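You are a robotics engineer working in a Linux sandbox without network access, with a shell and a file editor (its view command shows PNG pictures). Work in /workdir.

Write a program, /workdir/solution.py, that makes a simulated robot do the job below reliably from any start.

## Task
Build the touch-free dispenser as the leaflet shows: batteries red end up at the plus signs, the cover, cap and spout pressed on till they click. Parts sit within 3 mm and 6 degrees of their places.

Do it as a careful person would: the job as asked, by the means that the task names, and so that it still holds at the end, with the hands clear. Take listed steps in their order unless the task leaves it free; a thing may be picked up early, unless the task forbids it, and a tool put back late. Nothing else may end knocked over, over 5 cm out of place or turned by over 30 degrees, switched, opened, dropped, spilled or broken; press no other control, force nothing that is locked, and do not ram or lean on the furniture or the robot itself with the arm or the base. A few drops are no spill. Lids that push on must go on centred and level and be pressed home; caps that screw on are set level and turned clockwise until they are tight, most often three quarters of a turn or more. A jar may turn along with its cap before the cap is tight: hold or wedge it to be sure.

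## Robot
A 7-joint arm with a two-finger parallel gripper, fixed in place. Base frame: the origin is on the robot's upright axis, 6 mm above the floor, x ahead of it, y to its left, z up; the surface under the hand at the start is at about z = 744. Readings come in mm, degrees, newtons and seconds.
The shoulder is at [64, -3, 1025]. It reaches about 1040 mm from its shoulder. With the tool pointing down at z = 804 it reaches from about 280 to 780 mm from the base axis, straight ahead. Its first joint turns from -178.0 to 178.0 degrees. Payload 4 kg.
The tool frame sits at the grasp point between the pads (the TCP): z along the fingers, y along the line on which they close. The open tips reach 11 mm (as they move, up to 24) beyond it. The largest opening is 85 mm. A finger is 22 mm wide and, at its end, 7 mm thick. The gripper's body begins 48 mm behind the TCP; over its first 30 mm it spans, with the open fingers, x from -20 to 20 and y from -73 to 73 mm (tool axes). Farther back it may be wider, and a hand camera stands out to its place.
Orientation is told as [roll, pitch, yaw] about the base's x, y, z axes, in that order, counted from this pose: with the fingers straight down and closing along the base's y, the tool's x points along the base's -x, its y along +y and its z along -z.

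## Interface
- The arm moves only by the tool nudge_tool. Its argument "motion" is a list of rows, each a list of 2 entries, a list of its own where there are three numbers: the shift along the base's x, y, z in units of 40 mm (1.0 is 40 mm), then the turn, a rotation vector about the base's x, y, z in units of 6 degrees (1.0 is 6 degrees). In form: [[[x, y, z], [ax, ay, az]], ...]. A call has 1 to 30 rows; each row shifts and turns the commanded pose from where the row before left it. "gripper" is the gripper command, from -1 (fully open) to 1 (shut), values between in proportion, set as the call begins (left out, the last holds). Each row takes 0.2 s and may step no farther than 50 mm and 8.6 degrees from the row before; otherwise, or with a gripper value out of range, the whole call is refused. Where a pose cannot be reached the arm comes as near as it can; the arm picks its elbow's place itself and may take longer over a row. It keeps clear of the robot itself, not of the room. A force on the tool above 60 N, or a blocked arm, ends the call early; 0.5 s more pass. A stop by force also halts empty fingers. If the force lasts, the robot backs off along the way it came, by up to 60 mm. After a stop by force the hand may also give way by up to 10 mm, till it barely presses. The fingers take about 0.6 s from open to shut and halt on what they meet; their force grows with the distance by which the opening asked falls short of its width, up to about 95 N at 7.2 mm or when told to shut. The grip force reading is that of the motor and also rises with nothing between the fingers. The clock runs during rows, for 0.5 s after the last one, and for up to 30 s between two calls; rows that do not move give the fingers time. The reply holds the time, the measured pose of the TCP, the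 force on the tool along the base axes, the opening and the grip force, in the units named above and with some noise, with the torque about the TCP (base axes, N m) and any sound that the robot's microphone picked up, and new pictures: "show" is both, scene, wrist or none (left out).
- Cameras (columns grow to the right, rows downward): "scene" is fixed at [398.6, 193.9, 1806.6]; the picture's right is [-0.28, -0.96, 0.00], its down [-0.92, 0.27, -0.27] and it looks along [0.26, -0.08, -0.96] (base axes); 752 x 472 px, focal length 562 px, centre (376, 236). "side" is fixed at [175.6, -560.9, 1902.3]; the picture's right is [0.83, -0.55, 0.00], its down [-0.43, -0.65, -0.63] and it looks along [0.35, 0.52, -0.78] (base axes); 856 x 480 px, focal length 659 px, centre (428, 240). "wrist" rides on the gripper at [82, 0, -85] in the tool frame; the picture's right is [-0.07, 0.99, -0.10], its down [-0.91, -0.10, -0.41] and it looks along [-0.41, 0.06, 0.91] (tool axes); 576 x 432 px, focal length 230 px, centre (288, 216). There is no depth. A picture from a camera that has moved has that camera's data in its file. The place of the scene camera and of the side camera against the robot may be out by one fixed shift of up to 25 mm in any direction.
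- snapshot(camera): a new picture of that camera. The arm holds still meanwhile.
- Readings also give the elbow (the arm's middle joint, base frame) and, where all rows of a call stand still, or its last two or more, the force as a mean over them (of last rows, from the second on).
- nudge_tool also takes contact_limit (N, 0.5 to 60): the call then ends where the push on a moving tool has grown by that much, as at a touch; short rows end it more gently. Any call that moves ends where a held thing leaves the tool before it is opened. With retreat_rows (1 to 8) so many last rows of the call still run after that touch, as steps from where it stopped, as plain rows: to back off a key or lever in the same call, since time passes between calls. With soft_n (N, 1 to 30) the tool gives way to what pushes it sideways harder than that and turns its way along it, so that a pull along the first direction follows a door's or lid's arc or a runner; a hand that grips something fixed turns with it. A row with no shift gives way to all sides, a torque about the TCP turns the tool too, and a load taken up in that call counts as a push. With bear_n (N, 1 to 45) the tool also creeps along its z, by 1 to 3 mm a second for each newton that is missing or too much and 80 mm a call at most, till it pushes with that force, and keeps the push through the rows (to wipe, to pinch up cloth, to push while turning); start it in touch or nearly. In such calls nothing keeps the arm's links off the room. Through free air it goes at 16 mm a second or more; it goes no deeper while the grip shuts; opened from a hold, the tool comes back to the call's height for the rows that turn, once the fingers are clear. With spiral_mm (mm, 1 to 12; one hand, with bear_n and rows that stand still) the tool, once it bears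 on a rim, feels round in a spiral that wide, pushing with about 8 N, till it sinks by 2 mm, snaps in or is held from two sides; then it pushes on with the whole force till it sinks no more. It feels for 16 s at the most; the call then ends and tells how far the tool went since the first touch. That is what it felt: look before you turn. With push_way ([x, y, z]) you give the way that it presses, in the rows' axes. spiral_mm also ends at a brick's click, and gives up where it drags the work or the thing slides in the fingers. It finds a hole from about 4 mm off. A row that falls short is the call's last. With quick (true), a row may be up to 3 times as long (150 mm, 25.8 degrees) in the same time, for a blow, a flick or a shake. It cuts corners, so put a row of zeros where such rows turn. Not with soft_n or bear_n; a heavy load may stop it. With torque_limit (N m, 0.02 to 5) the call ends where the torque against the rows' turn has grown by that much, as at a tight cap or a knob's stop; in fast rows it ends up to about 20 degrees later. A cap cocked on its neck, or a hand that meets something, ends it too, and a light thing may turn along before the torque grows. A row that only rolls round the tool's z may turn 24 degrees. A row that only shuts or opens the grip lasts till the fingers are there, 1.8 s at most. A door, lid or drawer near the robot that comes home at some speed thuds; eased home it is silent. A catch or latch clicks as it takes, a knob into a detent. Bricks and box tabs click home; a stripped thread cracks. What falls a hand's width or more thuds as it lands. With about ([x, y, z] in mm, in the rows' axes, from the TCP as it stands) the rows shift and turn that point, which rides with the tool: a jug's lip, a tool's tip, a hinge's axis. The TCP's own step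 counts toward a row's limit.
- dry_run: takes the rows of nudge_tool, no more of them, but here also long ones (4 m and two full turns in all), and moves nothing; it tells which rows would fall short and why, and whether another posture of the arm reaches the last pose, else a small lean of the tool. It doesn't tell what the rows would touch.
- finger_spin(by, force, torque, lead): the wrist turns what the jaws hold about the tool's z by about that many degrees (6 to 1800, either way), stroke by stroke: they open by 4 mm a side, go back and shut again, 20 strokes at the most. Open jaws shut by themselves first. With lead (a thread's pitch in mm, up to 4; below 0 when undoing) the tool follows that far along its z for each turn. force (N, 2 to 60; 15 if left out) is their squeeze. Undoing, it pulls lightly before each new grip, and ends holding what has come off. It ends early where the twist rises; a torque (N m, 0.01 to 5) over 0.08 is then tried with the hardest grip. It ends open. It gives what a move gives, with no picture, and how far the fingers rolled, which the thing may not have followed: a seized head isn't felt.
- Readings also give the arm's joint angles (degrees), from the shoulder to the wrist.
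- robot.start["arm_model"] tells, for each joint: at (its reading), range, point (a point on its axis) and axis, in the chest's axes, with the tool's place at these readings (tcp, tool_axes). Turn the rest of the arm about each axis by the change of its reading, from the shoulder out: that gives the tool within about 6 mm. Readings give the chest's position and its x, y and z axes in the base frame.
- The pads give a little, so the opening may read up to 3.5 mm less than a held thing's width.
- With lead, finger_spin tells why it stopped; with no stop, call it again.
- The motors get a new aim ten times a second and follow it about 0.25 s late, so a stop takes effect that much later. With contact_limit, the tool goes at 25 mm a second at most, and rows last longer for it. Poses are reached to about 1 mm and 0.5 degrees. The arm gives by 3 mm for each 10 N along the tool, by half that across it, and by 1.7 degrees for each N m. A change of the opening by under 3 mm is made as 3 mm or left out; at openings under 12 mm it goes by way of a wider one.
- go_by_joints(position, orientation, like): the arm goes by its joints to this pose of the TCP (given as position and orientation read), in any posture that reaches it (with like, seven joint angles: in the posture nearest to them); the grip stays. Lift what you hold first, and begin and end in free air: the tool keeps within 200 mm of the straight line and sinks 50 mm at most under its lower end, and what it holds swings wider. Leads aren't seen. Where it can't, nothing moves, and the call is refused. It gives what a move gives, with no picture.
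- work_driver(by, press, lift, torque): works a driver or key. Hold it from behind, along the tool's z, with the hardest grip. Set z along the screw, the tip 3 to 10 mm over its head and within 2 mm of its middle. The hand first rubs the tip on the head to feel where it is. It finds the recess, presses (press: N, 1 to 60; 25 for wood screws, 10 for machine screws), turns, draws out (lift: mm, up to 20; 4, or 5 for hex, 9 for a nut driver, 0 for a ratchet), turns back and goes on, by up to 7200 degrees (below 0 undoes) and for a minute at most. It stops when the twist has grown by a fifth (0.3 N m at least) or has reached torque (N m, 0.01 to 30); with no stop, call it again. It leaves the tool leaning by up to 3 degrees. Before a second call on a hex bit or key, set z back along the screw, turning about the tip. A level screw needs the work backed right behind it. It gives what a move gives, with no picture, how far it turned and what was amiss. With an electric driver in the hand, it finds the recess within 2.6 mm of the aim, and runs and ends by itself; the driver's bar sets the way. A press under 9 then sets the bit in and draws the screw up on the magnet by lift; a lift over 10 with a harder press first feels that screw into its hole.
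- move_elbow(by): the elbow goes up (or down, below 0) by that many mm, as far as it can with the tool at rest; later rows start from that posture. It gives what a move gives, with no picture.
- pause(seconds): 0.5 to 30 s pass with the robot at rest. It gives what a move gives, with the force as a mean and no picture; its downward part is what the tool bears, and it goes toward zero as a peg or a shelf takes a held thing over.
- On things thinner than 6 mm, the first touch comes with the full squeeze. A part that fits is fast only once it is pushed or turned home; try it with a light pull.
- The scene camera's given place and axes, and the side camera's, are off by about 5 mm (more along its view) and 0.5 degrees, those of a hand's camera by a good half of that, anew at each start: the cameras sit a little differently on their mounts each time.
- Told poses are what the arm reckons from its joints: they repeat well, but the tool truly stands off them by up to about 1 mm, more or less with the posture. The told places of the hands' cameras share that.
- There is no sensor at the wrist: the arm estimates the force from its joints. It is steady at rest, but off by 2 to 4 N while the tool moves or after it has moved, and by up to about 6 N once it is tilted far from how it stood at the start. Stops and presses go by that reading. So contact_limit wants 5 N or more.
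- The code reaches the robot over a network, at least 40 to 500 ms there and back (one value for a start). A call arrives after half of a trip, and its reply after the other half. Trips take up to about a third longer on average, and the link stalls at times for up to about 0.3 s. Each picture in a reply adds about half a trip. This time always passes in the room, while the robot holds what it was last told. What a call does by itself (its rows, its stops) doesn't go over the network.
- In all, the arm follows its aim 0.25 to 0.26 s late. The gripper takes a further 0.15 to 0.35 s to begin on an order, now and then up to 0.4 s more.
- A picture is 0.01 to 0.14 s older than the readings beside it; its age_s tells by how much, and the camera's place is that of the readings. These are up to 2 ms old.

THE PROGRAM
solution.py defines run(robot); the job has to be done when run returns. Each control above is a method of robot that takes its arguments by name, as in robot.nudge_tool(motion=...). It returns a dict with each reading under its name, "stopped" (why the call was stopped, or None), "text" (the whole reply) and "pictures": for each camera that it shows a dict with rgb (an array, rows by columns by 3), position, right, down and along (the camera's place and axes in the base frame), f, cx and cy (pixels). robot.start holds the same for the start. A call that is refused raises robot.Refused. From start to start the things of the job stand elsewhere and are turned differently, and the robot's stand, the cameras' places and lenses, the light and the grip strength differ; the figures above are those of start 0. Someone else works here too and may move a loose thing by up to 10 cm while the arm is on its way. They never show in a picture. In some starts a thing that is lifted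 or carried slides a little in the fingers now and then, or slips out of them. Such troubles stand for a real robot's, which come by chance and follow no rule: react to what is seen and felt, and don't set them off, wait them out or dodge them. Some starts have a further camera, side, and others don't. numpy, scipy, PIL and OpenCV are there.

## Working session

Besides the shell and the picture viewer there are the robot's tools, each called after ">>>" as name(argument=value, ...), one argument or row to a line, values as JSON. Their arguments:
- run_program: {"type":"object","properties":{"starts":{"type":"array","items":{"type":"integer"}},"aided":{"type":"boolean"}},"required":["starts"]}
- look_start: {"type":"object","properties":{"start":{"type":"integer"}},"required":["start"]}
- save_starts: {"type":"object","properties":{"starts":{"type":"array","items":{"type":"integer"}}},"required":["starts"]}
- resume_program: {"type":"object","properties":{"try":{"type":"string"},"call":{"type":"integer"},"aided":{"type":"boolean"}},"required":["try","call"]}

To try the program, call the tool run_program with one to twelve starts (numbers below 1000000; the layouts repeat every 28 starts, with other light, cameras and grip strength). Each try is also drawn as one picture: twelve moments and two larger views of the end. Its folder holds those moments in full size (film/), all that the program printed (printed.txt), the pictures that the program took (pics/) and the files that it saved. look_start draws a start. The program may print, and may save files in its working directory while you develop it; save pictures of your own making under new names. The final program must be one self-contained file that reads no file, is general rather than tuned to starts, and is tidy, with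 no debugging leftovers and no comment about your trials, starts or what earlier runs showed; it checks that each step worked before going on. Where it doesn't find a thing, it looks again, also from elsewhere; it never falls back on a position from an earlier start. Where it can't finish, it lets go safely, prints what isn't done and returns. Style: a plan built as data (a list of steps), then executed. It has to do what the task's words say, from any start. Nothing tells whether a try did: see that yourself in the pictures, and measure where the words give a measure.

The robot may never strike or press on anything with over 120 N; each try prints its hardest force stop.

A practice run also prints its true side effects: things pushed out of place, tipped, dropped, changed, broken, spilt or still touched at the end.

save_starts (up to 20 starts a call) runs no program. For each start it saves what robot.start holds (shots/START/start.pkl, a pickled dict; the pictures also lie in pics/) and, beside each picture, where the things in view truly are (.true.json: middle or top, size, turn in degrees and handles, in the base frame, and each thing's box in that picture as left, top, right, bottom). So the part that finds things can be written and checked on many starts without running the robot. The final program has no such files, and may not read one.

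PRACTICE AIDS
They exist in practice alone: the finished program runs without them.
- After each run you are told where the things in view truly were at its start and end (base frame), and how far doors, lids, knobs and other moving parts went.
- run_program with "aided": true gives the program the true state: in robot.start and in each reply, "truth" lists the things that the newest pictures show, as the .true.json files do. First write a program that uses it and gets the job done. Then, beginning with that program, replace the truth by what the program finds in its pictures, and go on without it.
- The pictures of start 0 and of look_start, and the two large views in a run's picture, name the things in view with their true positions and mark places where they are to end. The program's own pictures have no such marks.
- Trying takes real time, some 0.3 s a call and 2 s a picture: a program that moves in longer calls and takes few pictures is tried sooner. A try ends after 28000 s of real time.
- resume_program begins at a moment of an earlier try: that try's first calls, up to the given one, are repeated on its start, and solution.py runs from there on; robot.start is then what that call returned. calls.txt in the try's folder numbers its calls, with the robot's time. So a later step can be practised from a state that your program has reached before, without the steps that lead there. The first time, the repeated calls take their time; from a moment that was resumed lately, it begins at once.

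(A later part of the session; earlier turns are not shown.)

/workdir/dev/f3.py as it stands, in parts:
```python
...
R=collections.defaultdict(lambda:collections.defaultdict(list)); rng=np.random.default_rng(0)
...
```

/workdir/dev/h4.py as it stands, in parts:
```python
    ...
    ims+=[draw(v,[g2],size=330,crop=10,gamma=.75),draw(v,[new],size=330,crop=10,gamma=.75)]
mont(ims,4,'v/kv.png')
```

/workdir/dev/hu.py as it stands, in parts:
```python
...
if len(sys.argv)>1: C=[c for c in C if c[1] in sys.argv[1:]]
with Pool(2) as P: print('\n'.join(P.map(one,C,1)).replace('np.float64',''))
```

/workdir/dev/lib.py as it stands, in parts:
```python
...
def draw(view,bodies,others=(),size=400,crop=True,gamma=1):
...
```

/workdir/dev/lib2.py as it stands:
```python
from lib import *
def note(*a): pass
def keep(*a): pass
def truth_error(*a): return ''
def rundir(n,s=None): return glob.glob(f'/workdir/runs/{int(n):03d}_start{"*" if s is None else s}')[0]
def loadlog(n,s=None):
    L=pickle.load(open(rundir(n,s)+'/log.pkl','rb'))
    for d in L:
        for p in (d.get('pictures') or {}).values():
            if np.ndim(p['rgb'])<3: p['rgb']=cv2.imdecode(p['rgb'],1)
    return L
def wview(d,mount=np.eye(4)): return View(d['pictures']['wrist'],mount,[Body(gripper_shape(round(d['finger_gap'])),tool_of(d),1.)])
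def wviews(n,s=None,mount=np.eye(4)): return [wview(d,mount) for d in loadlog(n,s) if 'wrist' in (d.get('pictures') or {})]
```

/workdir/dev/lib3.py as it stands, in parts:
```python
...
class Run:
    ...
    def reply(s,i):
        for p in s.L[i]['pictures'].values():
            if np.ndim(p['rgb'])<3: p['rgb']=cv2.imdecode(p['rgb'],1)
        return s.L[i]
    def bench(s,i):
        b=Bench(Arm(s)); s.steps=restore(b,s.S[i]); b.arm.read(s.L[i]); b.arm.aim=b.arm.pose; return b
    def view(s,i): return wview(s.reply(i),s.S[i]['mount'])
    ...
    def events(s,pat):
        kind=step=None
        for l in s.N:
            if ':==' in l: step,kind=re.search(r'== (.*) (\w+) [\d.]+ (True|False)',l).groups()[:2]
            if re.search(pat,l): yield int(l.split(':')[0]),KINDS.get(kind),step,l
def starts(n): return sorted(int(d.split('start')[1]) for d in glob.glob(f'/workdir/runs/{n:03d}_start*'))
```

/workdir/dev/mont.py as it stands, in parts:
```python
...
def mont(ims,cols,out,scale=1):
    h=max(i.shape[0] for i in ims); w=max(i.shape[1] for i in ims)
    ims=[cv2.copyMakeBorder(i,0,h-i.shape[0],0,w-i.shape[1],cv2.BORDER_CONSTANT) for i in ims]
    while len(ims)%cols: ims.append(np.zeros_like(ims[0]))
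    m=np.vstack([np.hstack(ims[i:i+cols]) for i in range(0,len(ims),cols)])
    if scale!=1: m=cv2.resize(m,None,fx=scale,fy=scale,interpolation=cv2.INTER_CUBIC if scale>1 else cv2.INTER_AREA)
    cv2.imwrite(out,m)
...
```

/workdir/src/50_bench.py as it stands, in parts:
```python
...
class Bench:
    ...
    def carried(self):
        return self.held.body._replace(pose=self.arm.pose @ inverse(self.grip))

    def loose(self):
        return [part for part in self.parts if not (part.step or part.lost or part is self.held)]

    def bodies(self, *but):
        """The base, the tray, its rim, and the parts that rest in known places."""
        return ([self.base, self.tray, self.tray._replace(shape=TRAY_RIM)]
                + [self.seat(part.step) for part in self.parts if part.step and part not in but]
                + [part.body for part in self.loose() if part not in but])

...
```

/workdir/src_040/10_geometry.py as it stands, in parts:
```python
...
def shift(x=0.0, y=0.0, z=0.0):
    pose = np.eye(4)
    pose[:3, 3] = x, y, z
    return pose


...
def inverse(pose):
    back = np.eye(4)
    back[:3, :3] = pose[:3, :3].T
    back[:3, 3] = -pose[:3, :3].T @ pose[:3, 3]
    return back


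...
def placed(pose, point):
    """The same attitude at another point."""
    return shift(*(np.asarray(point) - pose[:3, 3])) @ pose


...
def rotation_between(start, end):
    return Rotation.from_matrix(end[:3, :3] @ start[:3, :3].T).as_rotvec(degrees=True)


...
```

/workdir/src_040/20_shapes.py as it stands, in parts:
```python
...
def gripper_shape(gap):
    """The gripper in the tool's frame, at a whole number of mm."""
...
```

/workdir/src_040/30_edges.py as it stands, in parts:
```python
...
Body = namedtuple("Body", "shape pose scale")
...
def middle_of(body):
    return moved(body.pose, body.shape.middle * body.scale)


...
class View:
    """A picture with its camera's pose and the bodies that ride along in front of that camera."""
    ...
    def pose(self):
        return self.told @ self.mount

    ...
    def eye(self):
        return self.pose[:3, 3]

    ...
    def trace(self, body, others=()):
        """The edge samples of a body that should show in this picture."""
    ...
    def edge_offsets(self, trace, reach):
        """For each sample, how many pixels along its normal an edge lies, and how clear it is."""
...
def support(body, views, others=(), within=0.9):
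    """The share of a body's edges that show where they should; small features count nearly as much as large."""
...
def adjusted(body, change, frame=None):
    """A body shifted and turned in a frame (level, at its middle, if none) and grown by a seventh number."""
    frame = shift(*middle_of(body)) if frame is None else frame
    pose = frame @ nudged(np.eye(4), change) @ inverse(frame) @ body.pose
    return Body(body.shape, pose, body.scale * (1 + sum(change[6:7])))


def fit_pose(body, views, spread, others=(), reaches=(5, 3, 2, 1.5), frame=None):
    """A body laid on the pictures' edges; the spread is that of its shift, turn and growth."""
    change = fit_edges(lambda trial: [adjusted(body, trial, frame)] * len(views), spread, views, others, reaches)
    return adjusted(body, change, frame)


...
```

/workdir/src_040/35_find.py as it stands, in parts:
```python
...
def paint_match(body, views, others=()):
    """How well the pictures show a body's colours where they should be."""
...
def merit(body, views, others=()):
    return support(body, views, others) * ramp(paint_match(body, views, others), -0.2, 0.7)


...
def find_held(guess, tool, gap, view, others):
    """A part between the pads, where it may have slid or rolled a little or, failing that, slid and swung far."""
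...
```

>>> run_program(
  starts=[161,162],
  aided=true,
)

```text
start 161: the program ran to its end; ended at 527 s after 168 calls; force stops 0; side effects: none; picture: runs/042_start161/film.png
truly, at the start (base frame, mm): dispenser base middle [698.0, 17.0, 790.0], turned -76.0 degrees; battery middle [632.0, 315.0, 790.0], turned 149.0 degrees; battery middle [608.0, 273.0, 790.0], turned -107.0 degrees; battery middle [635.0, 243.0, 790.0], turned -115.0 degrees; battery middle [636.0, 207.0, 790.0], turned -98.0 degrees; drip grille middle [770.0, 226.0, 772.0], turned 81.0 degrees; pump cartridge middle [690.0, 203.0, 802.0], turned -21.0 degrees; soap tank middle [805.0, 314.0, 816.0], turned -75.0 degrees; tank strainer middle [625.0, 149.0, 784.0], turned -2.0 degrees; battery cover middle [688.0, 290.0, 771.0], turned 50.0 degrees; tank cap middle [685.0, 138.0, 778.0], turned 149.0 degrees; dispenser spout middle [796.0, 153.0, 799.0], turned -88.0 degrees; bottle cap middle [582.0, -358.0, 840.0], turned -30.0 degrees; jar lid middle [568.0, -220.0, 788.0], turned 18.0 degrees; travel jar middle [568.0, -220.0, 775.0], turned 18.0 degrees; medium travel bottle middle [582.0, -358.0, 802.0], turned -30.0 degrees
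truly, at the end (base frame, mm): dispenser base middle [698.0, 17.0, 790.0], turned -76.0 degrees; battery middle [632.0, 315.0, 790.0], turned 149.0 degrees; battery middle [608.0, 273.0, 790.0], turned -107.0 degrees; battery middle [781.0, 67.0, 805.0], turned 139.0 degrees; battery middle [636.0, 207.0, 790.0], turned -98.0 degrees; drip grille middle [770.0, 226.0, 772.0], turned 81.0 degrees; pump cartridge middle [690.0, 203.0, 802.0], turned -21.0 degrees; soap tank middle [805.0, 314.0, 816.0], turned -75.0 degrees; tank strainer middle [625.0, 149.0, 784.0], turned -2.0 degrees; battery cover middle [688.0, 290.0, 771.0], turned 50.0 degrees; tank cap middle [685.0, 138.0, 778.0], turned 149.0 degrees; dispenser spout middle [796.0, 153.0, 799.0], turned -88.0 degrees; dispenser parts tray middle [725.0, 234.0, 773.0], turned -88.0 degrees
truly, parts that move: white spray button slides from 0 (shut) to 5 (open) mm: -0 at the start, -0 to -0 on the way, -0 at the end; blue spray button slides from 0 (shut) to 5 (open) mm: -0 at the start, -0 to -0 on the way, -0 at the end
battery 1: something near the battery is not where it was
battery 2: the battery is not where it was
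battery 2: the battery is not where it was
battery 2: the battery is not where it was
battery 2: the battery is not where it was
battery 2: the battery is not where it was
battery 2: the battery is not where it was
battery 2: the battery is not where it was
battery 2: the battery is not where it was
battery 2: the battery is not where it was
battery 2: the battery is not where it was
battery 2: the battery is not where it was
battery 2: the battery is not where it was
Not done: battery 2, battery 3, battery 4, cover, pump, grille, tank, strainer, cap, spout

start 162: the program ran to its end; ended at 742 s after 309 calls; force stops 0; side effects: none; picture: runs/042_start162/film.png
truly, at the start (base frame, mm): dispenser base middle [658.0, -33.0, 785.0], turned 19.0 degrees; battery middle [611.0, 321.0, 786.0], turned -47.0 degrees; battery middle [630.0, 274.0, 786.0], turned 3.0 degrees; battery middle [606.0, 262.0, 786.0], turned -52.0 degrees; battery middle [625.0, 210.0, 786.0], turned -108.0 degrees; drip grille middle [766.0, 204.0, 770.0], turned 161.0 degrees; pump cartridge middle [681.0, 217.0, 796.0], turned 169.0 degrees; soap tank middle [780.0, 277.0, 808.0], turned 108.0 degrees; tank strainer middle [609.0, 163.0, 780.0], turned -52.0 degrees; battery cover middle [676.0, 282.0, 769.0], turned -118.0 degrees; tank cap middle [676.0, 147.0, 775.0], turned 110.0 degrees; dispenser spout middle [761.0, 146.0, 794.0], turned -94.0 degrees; jar lid middle [606.0, -236.0, 787.0], turned 2.0 degrees; bottle cap middle [601.0, -361.0, 839.0], turned -71.0 degrees; travel jar middle [606.0, -236.0, 774.0], turned 2.0 degrees; medium travel bottle middle [601.0, -361.0, 801.0], turned -71.0 degrees
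truly, at the end (base frame, mm): dispenser base middle [658.0, -33.0, 785.0], turned 19.0 degrees; battery middle [656.0, 52.0, 799.0], turned -27.0 degrees; battery middle [623.0, 42.0, 799.0], turned 23.0 degrees; battery middle [639.0, 48.0, 799.0], turned 13.0 degrees; battery middle [608.0, 36.0, 799.0], turned -134.0 degrees; drip grille middle [680.0, -95.0, 772.0], turned 19.0 degrees; pump cartridge middle [662.0, -43.0, 813.0], turned 19.0 degrees; soap tank middle [646.0, 2.0, 837.0], turned 20.0 degrees; tank strainer middle [646.0, 2.0, 873.0], turned -77.0 degrees; battery cover middle [631.0, 44.0, 819.0], turned -160.0 degrees; tank cap middle [646.0, 2.0, 882.0], turned -110.0 degrees; dispenser spout middle [671.0, -67.0, 868.0], turned 20.0 degrees; dispenser parts tray middle [706.0, 225.0, 770.0], turned -94.0 degrees
truly, parts that move: white spray button slides from 0 (shut) to 5 (open) mm: -0 at the start, -0 to -0 on the way, -0 at the end; blue spray button slides from 0 (shut) to 5 (open) mm: -0 at the start, -0 to -0 on the way, -0 at the end
The dispenser is built.
```

```bash
cd /workdir && export OMP_NUM_THREADS=1 PYTHONPATH=$PYTHONPATH:dev; grep -E 'look|LOW|seek batt|==|TROUBLE' runs/042_start161/notes.txt | cut -c1-110 | head -24; ls runs/041_start162/pics | tail -28 | grep png | tr '\n' ' '; grep -A9 '== spout' runs/042_start162/notes.txt | cut -c1-110 | tail -10
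```

```text
19:seek battery 0.92 T[-0.2,1.2,-0.4] t180
19:seek battery 0.91 T[-0.2,0.5,-0.2] t180
19:seek battery 0.69 T[-0.4,0.7,-0.1] t0
19:seek battery 0.54 T[-0.7,0.4,-0.4] t0
19:seek battery 0.54 T[-0.7,0.4,-0.4] t0
25:seek battery 0.71 T[-0.7,0.6,0.8] t0
32:seek battery 0.80 T[-0.2,0.7,0.7] t0
32:== battery 1 battery 5.91 True lean 5.70 w 14.65 t 135.50
34: look 0.89 [0.36 -0.26 0.00] T[-0.7,0.9,-0.1] t0 
34:LOW battery 0.33 T[-0.2,0.5,-0.2] t180
34:TROUBLE something near the battery is not where it was
42:seek battery 0.92 T[-0.9,0.4,-0.3] t180
42:== battery 1 battery 5.91 True lean 5.72 w 14.65 t 187.10
44: look 0.92 [-0.20 0.11 -0.00] T[-0.5,0.8,-0.1] t0 
47: look 0.81 [0.07 0.12 0.10] T[-0.6,0.7,-0.2] t0 
63:== battery 2 battery 6.19 True lean 11.35 w 14.65 t 230.20
66: look 0.34 [-0.43 -0.16 0.00] T[-0.5,0.5,-0.3] t180 
66:TROUBLE the battery is not where it was
73:seek battery 0.88 T[-0.4,0.5,-0.2] t180
73:== battery 2 battery 6.16 True lean 10.75 w 14.65 t 251.20
75: look 0.34 [0.06 0.23 0.00] T[-0.3,0.9,-0.4] t180 
75:TROUBLE the battery is not where it was
82:seek battery 0.92 T[-0.7,1.0,-0.1] t180
82:== battery 2 battery 6.19 True lean 11.30 w 14.65 t 276.00
292_wrist.png 297_wrist.png 302_wrist.png 305_wrist.png 312_wrist.png 314_wrist.png 335_wrist.png 339_wrist.png 342_wrist.png 349_wrist.png 351_wrist.png 354_wrist.png 360_wrist.png 362_wrist.png 279:== spout spout 0.99 True lean 8.18 w 20.59 t 667.60
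282: look 0.81 [-1.49 0.01 -0.01] T[1.0,-0.7,-0.4] y1 t5 
285: look 0.81 [-0.16 -0.40 -0.14] T[1.2,-0.3,-0.3] y1 t5 
286: down [-0.60 -0.11 -1.15] False
287: grip -0.19 32.60 [0.78 0.30 0.21]
288: grip -0.19 66.70 [0.64 0.40 0.11]
289: lift [0.00 0.10 -1.90]
292: held 0.68 [-0.04 0.12 -1.00] [-0.06 -0.07 0.08] T[0.2,0.5,-0.4] y0 t2 20.40
294: held 0.68 [-0.18 0.01 -0.26] [0.01 0.04 -0.03] T[-0.1,0.4,0.0] y1 t3 20.40
294: host 0.62 [-0.38 -0.10 0.00]
```

```bash
cd /workdir && export OMP_NUM_THREADS=1 PYTHONPATH=$PYTHONPATH:dev; python - <<'E'
from lib3 import *
r=Run(42,161); ims=[]
for i in (66,):
    b=r.bench(i); v=r.view(i)
    for p in b.loose():
        if p.kind.name=='battery':
            o=b.bodies(p); print(i,middle_of(p.body).round(),round(p.body.pose[2,2]),round(support(p.body,[v],o),2),round(paint_match(p.body,[v],o),2))
            if merit(p.body,[v],o)<.5: ims.append(draw(v,[p.body],size=380,crop=8,gamma=1))
for n in (342,349,351,362):
    im=cv2.imread(f'runs/041_start162/pics/{n}_wrist.png')[52:,100:480]; cv2.putText(im,str(n),(5,20),0,.6,(0,255,255),2); ims.append(im)
mont(ims,3,'v/kv.png')
E
cat runs/041_start162/pics/351_wrist.json | head -c 600
```

```text
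66 [632. 314. 790.] -1 0.93 1.0
66 [609. 273. 790.] -1 0.7 0.2
66 [636. 206. 791.] 1 0.72 1.0
{"position": [632.1, 33.8, 1056.5], "right": [0.8983, 0.4394, 0.0099], "down": [0.4086, -0.8434, 0.3487], "along": [0.1615, -0.3092, -0.9372], "f": 239.9, "cx": 288.0, "cy": 216.0, "age_s": 0.026}
```

View /workdir/v/kv.png

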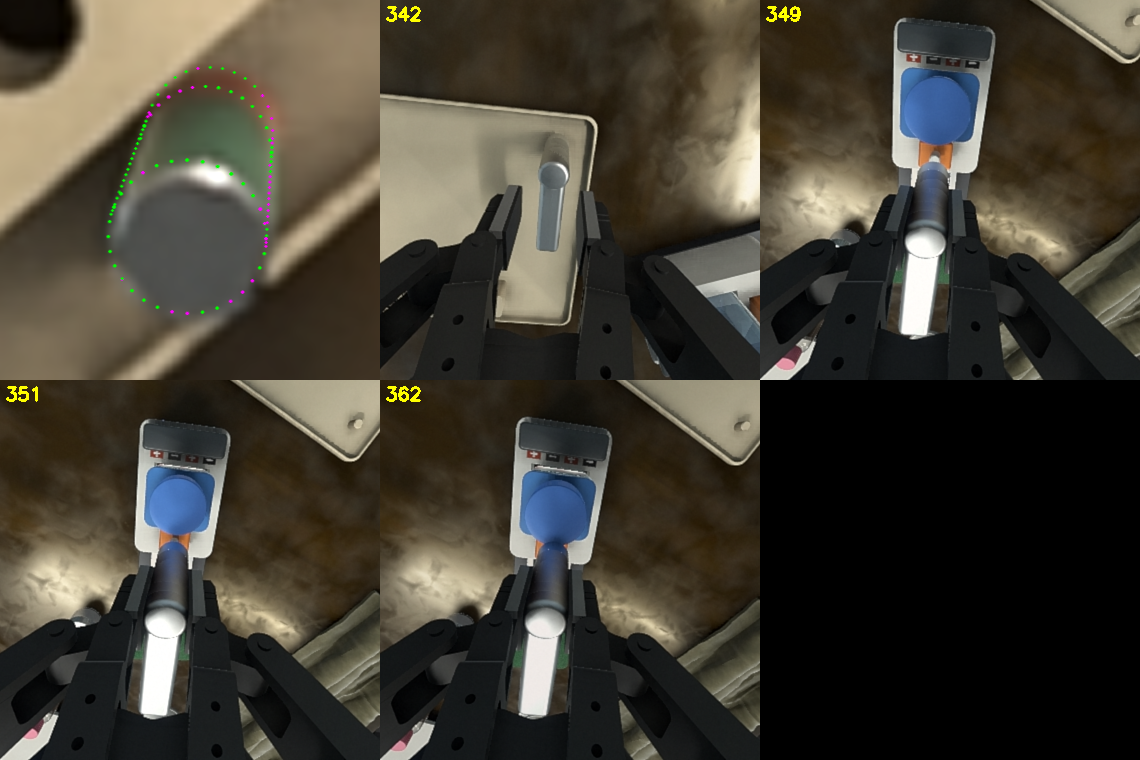

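```bash
cd /workdir && export OMP_NUM_THREADS=1 PYTHONPATH=$PYTHONPATH:dev; cat > dev/fp.py <<'E'
from lib3 import *
import json
def cam(p):
    c=shift(*p['position']); c[:3,:3]=np.c_[p['right'],p['down'],p['along']]; return c
def final_view(r,i,path):
    p=json.load(open(path+'.json')); p['rgb']=np.ascontiguousarray(cv2.imread(path+'.png')[...,::-1]); b=r.bench(i)
    tool=cam(p)@inverse(cam(r.reply(i)['pictures']['wrist']))@b.arm.pose
    tool[:3,:3]=Rotation.from_matrix(tool[:3,:3]).as_matrix()
    return View(p,b.arm.mount,[Body(gripper_shape(round(b.arm.gap)),tool,1.)]),tool
E
python - <<'E'
from fp import *
r=Run(42,162); b=r.bench(291); ims=[draw(r.view(292),[r.bench(293).carried()],size=420,crop=8,gamma=.7)]
g=b.grip
for n in (349,351,354,360,362):
    v,tool=final_view(r,292,f'runs/041_start162/pics/{n}_wrist'); guess=b.held.body._replace(pose=tool@inverse(g))
    f,body=find_held(guess,tool,b.arm.gap,v,b.bodies()); d=inverse(guess.pose)@body.pose
    print(n,round(merit(guess,[v],b.bodies()),2),round(f,2),d[:3,3].round(1),rotation_between(np.eye(4),d).round(1), 'tcp in part',(inverse(body.pose)@tool)[:3,3].round(1))
    if n==349: ims.append(draw(v,[guess],size=420,crop=8,gamma=.7))
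    if n in(349,362): ims.append(draw(v,[body],size=420,crop=8,gamma=.7))
    if f>.45: g=inverse(body.pose)@tool
mont(ims,4,'v/kv.png')
E
```

```text
349 0.35 0.54 [ -0.6 -12.2 -21.2] [ 0.1 -0.1 -1.7] tcp in part [ 0.5  9.9 75.8]
351 0.74 0.75 [0.  0.1 0. ] [ 0.  -0.  -0.4] tcp in part [ 0.4  9.9 75.8]
354 0.69 0.69 [ 0.1 -0.   0.1] [ 0.  -0.  -0.2] tcp in part [ 0.3  9.9 75.7]
360 0.71 0.72 [0.  0.  0.1] [ 0.   0.  -0.2] tcp in part [ 0.3  9.9 75.6]
362 0.7 0.7 [0. 0. 0.] [ 0.   0.  -0.1] tcp in part [ 0.2  9.9 75.6]
```

View /workdir/v/kv.png

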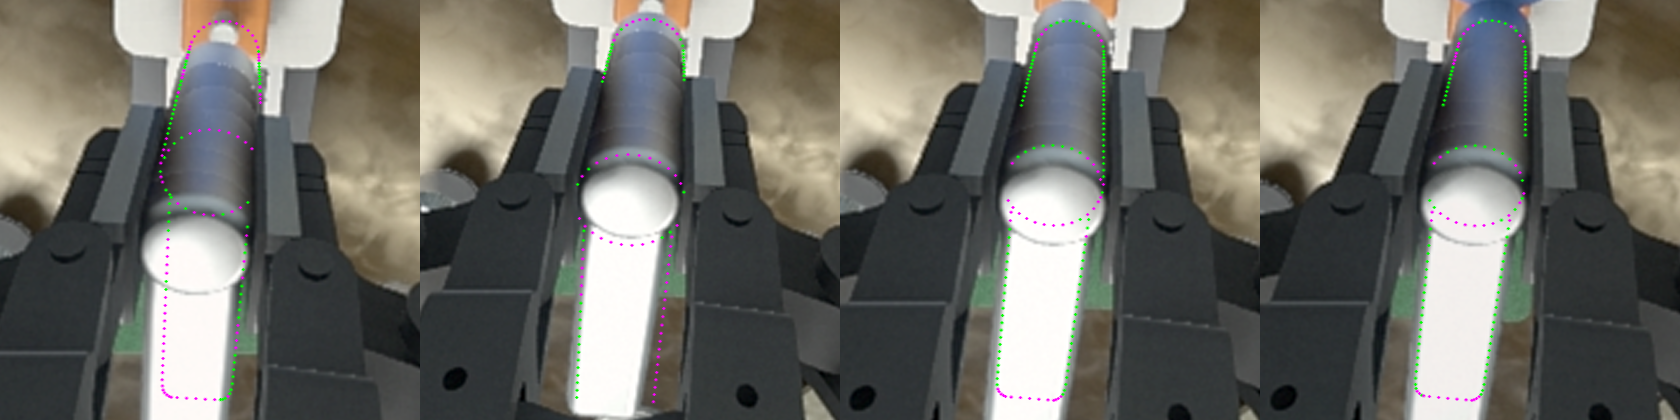

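```bash
cd /workdir && export OMP_NUM_THREADS=1 PYTHONPATH=$PYTHONPATH:dev; sed -n '/    def trace/,/^def fit_edges/p' src/30_edges.py; grep -h 'SLID' runs/032_start118/notes.txt runs/040_start150/notes.txt | cut -c1-100
```

```text
    def trace(self, body, others=()):
        """The edge samples of a body that should show in this picture."""
        edges = body.shape.edges_seen_from(moved(inverse(body.pose), self.eye) / body.scale)
        edges = edges[self.shows(moved(body.pose, edges[:, :3] * body.scale), others)]
        pixels, onward = (self.pixels(moved(body.pose, (edges[:, :3] + step * edges[:, 3:6]) * body.scale))
                          for step in (0.0, 0.1))
        weights = np.minimum(edges[:, 12] * norm(onward - pixels) / 0.4, 1.0)
        return Trace(edges[:, :3], edges[:, 13].astype(int), weights, pixels, unit(onward - pixels)[:, ::-1] * (1, -1))

    def edge_offsets(self, trace, reach):
        """For each sample, how many pixels along its normal an edge lies, and how clear it is."""
        steps = np.arange(-reach - 1.0, reach + 1.01, 0.25)
        line = trace.pixels[:, None] + steps[:, None] * trace.normals[:, None]
        beside = trace.normals[:, None, ::-1] * (1, -1)
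        profile = sum(self.colours(line + side * beside) for side in (-1.2, 0.0, 1.2)) / 3
        rise = norm(profile[:, 6:] - profile[:, :-6])
        before, here, after, steps = rise[:, :-2], rise[:, 1:-1], rise[:, 2:], steps[4:-4]
        merit = np.where((here >= before) & (here > after), here / (here + 25) * np.exp(-(steps / reach) ** 2 / 2), 0)
        best = np.arange(len(merit)), merit.argmax(1)
        fine = (before - after)[best] / np.minimum((before + after - 2 * here)[best], -1e-6) / 8
        clear = np.clip((here[best] - 2.5) / 7, 0, 1) * (merit[best] > 0)
        return steps[best[1]] + np.clip(fine, -0.2, 0.2), clear


def support(body, views, others=(), within=0.9):
    """The share of a body's edges that show where they should; small features count nearly as much as large."""
    found, expected = np.zeros((2, int(body.shape.edges[-1, 13]) + 1))
    for view in views:
        trace = view.trace(body, others)
        offsets, clear = view.edge_offsets(trace, within + 0.6)
        np.add.at(found, trace.features, trace.weights * clear * (np.abs(offsets) < within))
        np.add.at(expected, trace.features, trace.weights)
    return (found / (expected + 15)).sum() / max((expected / (expected + 15)).sum(), 0.8)


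def fit_edges(bodies_at, spread, views, others, reaches, guides=None):
212: SLID 0.65 [-0.54 0.09 -1.44] [0.42 0.50 -0.13]  58.10
260: SLID 0.79 [0.17 -0.04 2.89] [0.02 0.09 0.02]  43.70
184: SLID 0.68 [0.41 -0.02 -5.31] [-0.02 -0.31 0.02]  33.60
```

```bash
cd /workdir && export OMP_NUM_THREADS=1 PYTHONPATH=$PYTHONPATH:dev; cat > /tmp/e.py <<'E'
from fp import *
import collections
def even(body,view,others):
    t=view.trace(body,others); o,c=view.edge_offsets(t,1.5); hit=c*(abs(o)<.9)
    w=t.weights[:,None]*(t.normals@np.array([[np.cos(a),np.sin(a)] for a in np.radians(range(0,180,15))]).T)**2
    return ((hit@w)/(w.sum(0)+1e-6)).min()
calls=[]; ex=lib.explain
def spy(*a):
    s=ex(*a); calls.append(s); return s
lib.explain=spy
def show(tag,guess,tool,b,v):
    calls.clear(); find_held(guess,tool,b.arm.gap,v,b.bodies())
    print(tag,[(round(s.merit,2),round(merit(s.body,[v],b.bodies()),2),round(even(s.body,v,b.bodies()),2),(inverse(guess.pose)@s.body.pose)[:3,3].round().tolist(),rotation_between(np.eye(4),inverse(guess.pose)@s.body.pose).round().tolist()) for s in calls].__repr__().replace('np.float64',''))
r=Run(42,162); b=r.bench(291)
for n in (349,351,354,362):
    v,tool=final_view(r,292,f'runs/041_start162/pics/{n}_wrist'); show(n,b.held.body._replace(pose=tool@inverse(b.grip)),tool,b,v)
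r=Run(31,118)
for i,kind,step,l in list(r.events(' held| SLID')):
    if kind.name=='tank' and i<204: b=r.bench(i); show(('118',i),b.carried(),b.arm.pose,b,r.view(i))
r=Run(40,150); b=r.bench(32); show('150',b.carried(),b.arm.pose,b,r.view(32))
D=collections.defaultdict(list)
for n in (35,40):
  for s in starts(n):
    r=Run(n,s)
    for i,kind,step,l in r.events(' held| SLID'):
        b=r.bench(i); b.grip=r.S[i+1]['grip']; v=r.view(i); D[kind.name].append((merit(b.carried(),[v],b.bodies()),even(b.carried(),v,b.bodies())))
for k,v in D.items(): print(k,len(v),np.percentile(v,[0,5,25,50],axis=0).T.round(2).tolist())
E
python /tmp/e.py
```

```text
349 [((0.44), (0.56), (0.51), [0.0, 2.0, -0.0], [0.0, 0.0, -0.0]), ((0.54), (0.71), (0.44), [-1.0, -12.0, -21.0], [0.0, -0.0, -2.0])]
351 [((0.52), (0.68), (0.41), [-0.0, 0.0, -20.0], [0.0, -0.0, -1.0])]
354 [((0.51), (0.62), (0.52), [-0.0, 0.0, -3.0], [0.0, 0.0, -0.0])]
362 [((0.44), (0.52), (0.48), [-0.0, 0.0, -1.0], [-0.0, -0.0, -4.0]), ((0.53), (0.7), (0.46), [-1.0, -5.0, -23.0], [-0.0, 0.0, -2.0])]
('118', 198) [((0.24), (0.24), (0.17), [-0.0, 0.0, 0.0], [0.0, -0.0, 0.0]), ((0.6), (0.77), (0.72), [-0.0, -12.0, -23.0], [-0.0, 0.0, -0.0])]
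150 [((0.71), (0.79), (0.69), [-0.0, 0.0, 0.0], [0.0, 0.0, -9.0])]Traceback (most recent call last):
  File "/tmp/e.py", line 26, in <module>
    b=r.bench(i); b.grip=r.S[i+1]['grip']; v=r.view(i); D[kind.name].append((merit(b.carried(),[v],b.bodies()),even(b.carried(),v,b.bodies())))
                                             ~~~~~~^^^
  File "/workdir/dev/lib3.py", line 15, in view
    def view(s,i): return wview(s.reply(i),s.S[i]['mount'])
                          ~~~~~^^^^^^^^^^^^^^^^^^^^^^^^^^^^
  File "/workdir/dev/lib2.py", line 12, in wview
    def wview(d,mount=np.eye(4)): return View(d['pictures']['wrist'],mount,[Body(gripper_shape(round(d['finger_gap'])),tool_of(d),1.)])
                                              ~~~~~~~~~~~~~^^^^^^^^^
KeyError: 'wrist'
```

```bash
cd /workdir && export OMP_NUM_THREADS=1 PYTHONPATH=$PYTHONPATH:dev; python - <<'E'
from fp import *
r=Run(42,162); b=r.bench(291); ims=[]
for n in (349,362):
    v,tool=final_view(r,292,f'runs/041_start162/pics/{n}_wrist'); guess=b.held.body._replace(pose=tool@inverse(b.grip))
    fr=placed(guess.pose,tool[:3,3]); R=[]
    for c in itertools.product([0.01],(-2,.01,2),(-3,.01,3),(-4,.01,4),[.01],(-5,-2,.01,3)):
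        body=fit_pose(adjusted(guess,c,fr),[v],(.5,2,2,2,.5,2),b.bodies(),(2.5,1.5),fr); R.append((merit(body,[v],b.bodies()),body))
    R.sort(key=lambda x:-x[0])
    for f,body in R[:3]:
        d=inverse(fr)@body.pose@inverse(guess.pose)@fr; print(n,round(f,2),d[:3,3].round(1),rotation_between(np.eye(4),d).round(1))
    ims.append(draw(v,[R[0][1]],size=520,crop=14,gamma=.7))
c=r.bench(292); c.grip=r.S[293]['grip']; ims.append(draw(r.view(292),[c.carried()],size=520,crop=14,gamma=.7))
mont(ims,3,'v/kv.png')
E
grep -h SLID runs/03[125]*/notes.txt runs/040*/notes.txt | tr -d '[]' | awk '{m=sqrt($4*$4+$5*$5+$6*$6); if(m>3||$7*$7+$8*$8+$9*$9>9) print $3,"|",$4,$5,$6,"|",$7,$8,$9,"|",$NF}'
```

```text
349 0.73 [-0.   0.2 -2.6] [ 1.2  0.2 -2.6]
349 0.72 [-0.1  0.8 -1.8] [ 1.   0.2 -2.5]
349 0.65 [-0.  -1.9 -3.6] [-3.4 -0.2 -2.6]
362 0.69 [-0.3 -0.6  1.4] [ 3.8  0.  -2.7]
362 0.68 [-0.4 -0.1 -3. ] [ 1.3  0.  -4.3]
362 0.67 [-0.3  1.6  1.7] [ 4.3  0.2 -2.6]
0.83 | 0.05 -0.14 -1.55 | 0.11 -0.05 8.56 | 40.90
0.59 | -0.06 0.01 -13.92 | -0.03 0.00 0.01 | 23.50
0.51 | 0.04 0.04 -4.42 | 0.08 0.07 0.71 | 21.10
0.83 | 0.10 -0.37 5.49 | 0.24 -0.26 0.03 | 38.40
0.55 | 0.20 0.36 -3.56 | -0.08 -0.00 0.88 | 22.40
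0.79 | -0.01 0.27 1.78 | 0.13 0.00 4.30 | 42.90
0.70 | 0.07 -0.12 -3.33 | -0.16 -0.03 0.09 | 58.00
0.63 | 0.33 -0.05 -4.59 | 0.05 -0.15 0.07 | 33.70
0.69 | 0.56 0.03 -5.00 | 0.02 0.05 -0.14 | 52.90
0.26 | 4.85 14.86 2.86 | -0.00 0.00 0.01 | 59.20
0.68 | 0.41 -0.02 -5.31 | -0.02 -0.31 0.02 | 33.60
0.69 | -3.00 -2.49 -0.14 | -0.11 0.06 -0.17 | 20.40
0.63 | -0.38 -0.16 -3.05 | 0.13 0.29 -0.10 | 33.30
0.65 | 0.34 -0.15 -5.19 | 0.39 -0.07 -0.05 | 52.00
0.57 | -0.31 -0.01 -5.45 | 0.04 0.04 -0.18 | 22.30
0.72 | 0.33 0.26 -8.27 | 0.35 -0.23 0.09 | 31.30
0.87 | 0.14 -0.20 4.77 | 0.38 0.09 0.00 | 40.30
```

View /workdir/v/kv.png

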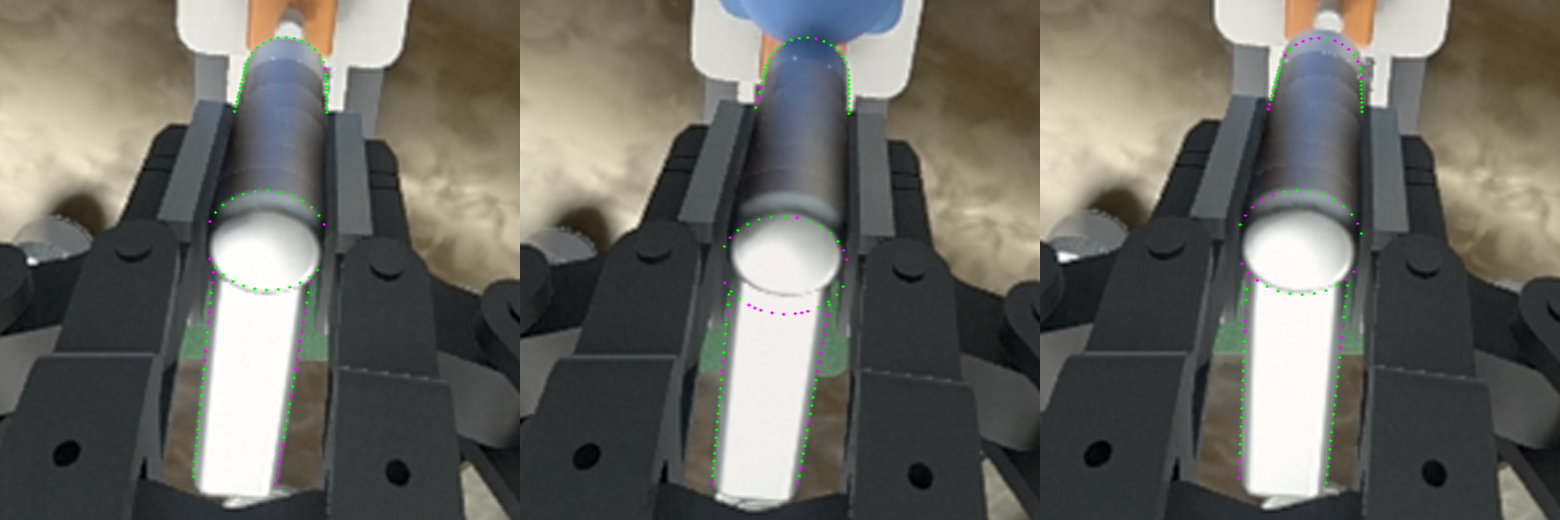

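```bash
cd /workdir && ls && wc -l src/*.py && cat src/35_find.py
```

```text
dev
mk.sh
pics
runs
shots
solution.py
src
src_023
src_026
src_030
src_035
src_040
src_old1
src_old2
start0
v
  199 src/10_geometry.py
   31 src/20_shapes.py
  114 src/25_things.py
  174 src/30_edges.py
  182 src/35_find.py
  200 src/40_arm.py
  131 src/45_grips.py
  397 src/50_bench.py
  415 src/60_build.py
 1843 total


# ------------------------------------------------------------ finding things

Sighting = namedtuple("Sighting", "merit body")
HUES = {"red": (4, 16, 0.38), "orange": (24, 14, 0.52), "green": (135, 50, 0.15), "blue": (218, 22, 0.32)}


def likeness(rgb, paint):
    """How well each colour, from 0 to 1, passes for a paint."""
    hue, saturation, value = cv2.cvtColor(np.clip(rgb, 1, 255).reshape(-1, 1, 3), cv2.COLOR_RGB2HSV)[:, 0].T
    if paint == "dark":
        match = ramp(value, 150, 90) * ramp(saturation * value, 60, 35)
    elif paint == "pale":
        match = ramp(saturation, 0.45, 0.3)
    else:
        middle, span, vivid = HUES[paint]
        match = ramp(np.abs(wrap(hue - middle)), span * 1.5, span) * ramp(saturation, vivid * 0.65, vivid)
    return match.reshape(rgb.shape[:-1])


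def paint_match(body, views, others=()):
    """How well the pictures show a body's colours where they should be."""
    matches = []
    for solid in (solid for solid in body.shape.solids if solid.paint):
        seen = []
        for view in views:
            eye = moved(inverse(body.pose), view.eye) / body.scale
            skin = solid.skin[solid.skin_normals @ unit(eye - solid.centre) > 0.25]
            for other in (other for other in body.shape.solids if other is not solid):
                skin = skin[~other.hides(skin, eye, 0.8)]
            points = moved(body.pose, skin * body.scale)
            seen += list(view.colours(view.pixels(points[view.shows(points, others, margin=0.8)])))
        matches.append((likeness(np.array(seen), solid.paint).sum() + 3) / (len(seen) + 3) if len(seen) > 3 else None)
    return min((match for match in matches if match is not None), default=0.2 if matches else 1.0)


def merit(body, views, others=()):
    return support(body, views, others) * ramp(paint_match(body, views, others), -0.2, 0.7)


def level_grid(centre, cell, count):
    line = (np.arange(count) - count // 2) * cell
    return centre + np.dstack(list(np.meshgrid(line, line)) + [np.zeros((count, count))])


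def bare_surface(view, points, mostly_bare):
    """Which points of a grid show neither an edge nor another colour than most of the given ones."""
    shown = view.shows(points.reshape(-1, 3), margin=3).reshape(points.shape[:2])
    image = cv2.GaussianBlur(np.log(view.colours(view.pixels(points)).clip(0) + 25), (0, 0), 1.5)
    slope = np.hypot(*(norm(cv2.Sobel(image, cv2.CV_32F, dx, 1 - dx, scale=0.125)) for dx in (1, 0)))
    unlike = image - np.median(image[shown & mostly_bare], 0)
    return shown & (slope < 0.12) & (unlike.std(-1) < 0.085) & (np.abs(unlike.mean(-1)) < 0.55)


def plan_view(views, centre, cell, count, paint):
    """The pictures laid on a level plane: maps of their edges' direction and of a paint."""
    points = level_grid(centre, cell, count)
    total, seen = np.zeros((count, count, 3), np.float32), np.zeros((count, count, 1), np.float32)
    for view in views:
        sparse = points[::6, ::6]
        shown = view.shows(sparse.reshape(-1, 3)).reshape(sparse.shape[:2])
        shown = cv2.resize(shown.astype(np.float32), (count, count))[..., None]
        image = cv2.GaussianBlur(view.colours(view.pixels(points)), (0, 0), 0.7)
        gx, gy = (cv2.Sobel(image, cv2.CV_32F, dx, 1 - dx, scale=0.125) for dx in (1, 0))
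        energy = (gx * gx + gy * gy).sum(-1) + 16.0
        colour = likeness(image, paint) if paint else 0 * energy
        total += shown * np.dstack([(gx * gx - gy * gy).sum(-1) / energy, 2 * (gx * gy).sum(-1) / energy, colour])
        seen += shown
    return total / (seen + 0.3)


def top_edges(body):
    """The edge samples that a body shows from above at its most telling height, and its paint there."""
    edges = body.shape.edges_seen_from(moved(inverse(body.pose), middle_of(body) + (0, 0, 400)) / body.scale)
    points, directions = moved(body.pose, edges[:, :3] * body.scale), edges[:, 3:6] @ body.pose[:3, :3].T
    level = np.abs(points[:, None, 2] - points[:, 2]) < 2.5
    keep = level[(level @ edges[:, 12]).argmax()]
    paints = [body.shape.solids[int(number)].paint for number in edges[keep, 13] if number < len(body.shape.solids)]
    return points[keep], directions[keep], edges[keep, 12], max(paints, key=paints.count, default=None)


def likely_places(body, views, radius, sweep, cell, number):
    """The best matches of a body's top when slid by up to radius and turned through sweep degrees."""
    points, directions, lengths, paint = top_edges(body)
    pivot = (points.min(0) + points.max(0)) / 2
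    extent = int(norm(points - pivot).max() / cell) + 2
    room = int(radius / cell)
    maps = plan_view(views, pivot, cell, 2 * (room + extent) + 1, paint)
    turns = int(np.radians(sweep) * extent / 2.5) + 1
    peaks = []
    for yaw in ((np.arange(turns) + 0.5) / turns - 0.5) * sweep:
        cells = np.rint(moved(turn(z=yaw), points - pivot)[:, :2] / cell).astype(np.int32) + extent
        angles = 2 * np.radians(heading(directions) + yaw + 90)
        stencil = np.zeros((2 * extent + 1, 2 * extent + 1, 3), np.float32)
        cv2.fillConvexPoly(stencil, cv2.convexHull(cells), (0, 0, 1))
        stencil *= 0.5 / stencil.sum()
        np.add.at(stencil, (cells[:, 1], cells[:, 0]),
                  np.c_[np.cos(angles), np.sin(angles), 0 * angles] * lengths[:, None] / lengths.sum())
        scores = cv2.matchTemplate(maps, stencil, cv2.TM_CCORR)
        for _ in range(number):
            _, score, _, spot = cv2.minMaxLoc(scores)
            peaks.append((score, (np.array(spot) - room) * cell, yaw))
            cv2.circle(scores, spot, 5, -1, -1)
    best = []
    for score, slide, yaw in sorted(peaks, key=lambda peak: -peak[0]):
        if len(best) < number and all(norm(slide - other) > 6 * cell or abs(wrap(yaw - angle)) > 30
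                                      for other, angle in best):
            best.append((slide, yaw))
    return [body._replace(pose=shift(*slide) @ about(pivot, turn(z=yaw)) @ body.pose) for slide, yaw in best]


def find(guesses, views, radius, sweep, spread, others=(), cell=1.0, number=5):
    """Sightings of a thing round the guessed bodies, the best first."""
    sightings = []
    for guess in guesses:
        for body in likely_places(guess, views, radius, sweep, cell, number):
            body = fit_pose(body, views, spread, others, (4, 2.5, 1.5))
            sightings.append(Sighting(merit(body, views, others), body))
    return sorted(sightings, key=lambda sighting: -sighting.merit)


def explain(guess, views, others, frame, spread, mishaps):
    """The sighting that explains the pictures best: a body as guessed, within the spread, or after a mishap.

    A mishap is a shift and a turn in the frame, paired with the doubt that the evidence for it must outweigh.
    """
    body = fit_pose(guess, views, spread, others, (2.5, 1.5), frame)
    best = Sighting(merit(body, views, others), body)
    for change, doubt in mishaps:
        if best.merit < 0.95 - doubt:
            body = fit_pose(adjusted(guess, change, frame), views, np.where(change, 2.5, spread), others,
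                            (4, 2.5, 1.5), frame)
            best = max(best, Sighting(merit(body, views, others) - doubt, body), key=lambda sighting: sighting.merit)
    return best


def find_held(guess, tool, gap, view, others):
    """A part between the pads, where it may have slid or rolled a little or, failing that, slid and swung far."""
    skin = moved(inverse(tool) @ guess.pose, np.vstack([solid.skin for solid in guess.shape.solids]) * guess.scale)
    contact = skin[np.argsort(Solid(22, gap, 0, -15, tip_reach(gap)).distance(skin).clip(0) - abs(skin[:, 1]))[:12]]
    down = unit(np.cross(tool[:3, 1], np.cross((0, 0, -1), tool[:3, 1])))
    pads = shift(*moved(tool, contact.mean(0) * (1, 0, 1)))
    pads[:3, :3] = np.c_[np.cross(tool[:3, 1], down), tool[:3, 1], down]
    slight = [((0, 0, slide, 0, 0, 0), 0.1 + abs(slide) / 300) for slide in np.arange(-7.5, 22, 3)]
    slight += [((aside, 0, 0, 0, 0, 0), 0.12) for aside in (-3, 3)]
    slight += [((0, 0, 0, 0, 0, roll), 0.08) for roll in (-4, 4, -9, 9)]
    gross = [((aside, 0, slide, 0, swing, 0), 0.17 + abs(swing) / 150) for swing in (0, -7, 7, -16, 16)
             for aside in np.arange(-15.75, 16, 4.5) for slide in np.arange(-3, 30, 4.5)]
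    best = Sighting(0, guess)
    for mishaps in (slight, gross):
        if best.merit < 0.5:
            sighting = explain(guess, [view], others, pads, (0.2, 0.3, 0.5, 0.3, 0.3, 0.5), mishaps)
            best = max(best, sighting, key=lambda sighting: sighting.merit)
    return best


def find_leaning(guess, views, others):
    """Ever better sightings of a fallen part, which is tipped, slid and rolled in case it rests on something."""
    changes = [np.insert(np.full(5, 0.1), axis, size * sign) for sign in (-1, 1)
               for axis, sizes in enumerate([(5, 12)] * 3 + [(12, 30)] * 2 + [(12, 30, 90, 180)]) for size in sizes]
    best, before = Sighting(merit(guess, views, others), guess), -1.0
    while best.merit > before + 0.02:
        yield best
        before, frame = best.merit, placed(best.body.pose, middle_of(best.body))
        best = explain(best.body, views, others, frame, (2,) * 6, [(change, 0.01) for change in changes])


def find_seated(seat, stroke, views, others, doubt):
    """A part in its seat, where it may stand proud, aside, turned or askew."""
    mouth = upright(*seat.pose[:2, 3], corners_of(seat)[:, 2].min() + stroke, heading(seat.pose[:, 0]))
    changes = [(0, 0, proud, *lean, 0) for lean in itertools.product((0, -5, 5), repeat=2)
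               for proud in np.arange(0, stroke, 4) if proud > stroke - 15 or not any(lean)]
    if seat.shape is COVER:
        changes += [(*aside, 0, 0, 0, 0) for aside in itertools.product((0, -3, 3), (0, -2, 2))]
    if seat.shape is GRILLE:
        changes += [(aside * seat.scale, 0.1, 4.5, 0.1, -8 * np.sign(aside), 0.1) for aside in SLOTS]
    mishaps = [(change, doubt + 0.05 * any(change[3:5])) for change in changes if any(change)]
    if seat.shape is SPOUT:
        mishaps += [((0, 0, 0, sag, 0, yaw), doubt - 0.08) for sag in (SAG, 0)
                    for yaw in sorted(range(-22, 23, 4), key=abs)]
    return explain(seat, views, others, mouth, (0.5, 0.5, 0.7, 1, 1, 1), sorted(mishaps, key=lambda mishap: mishap[1]))
```

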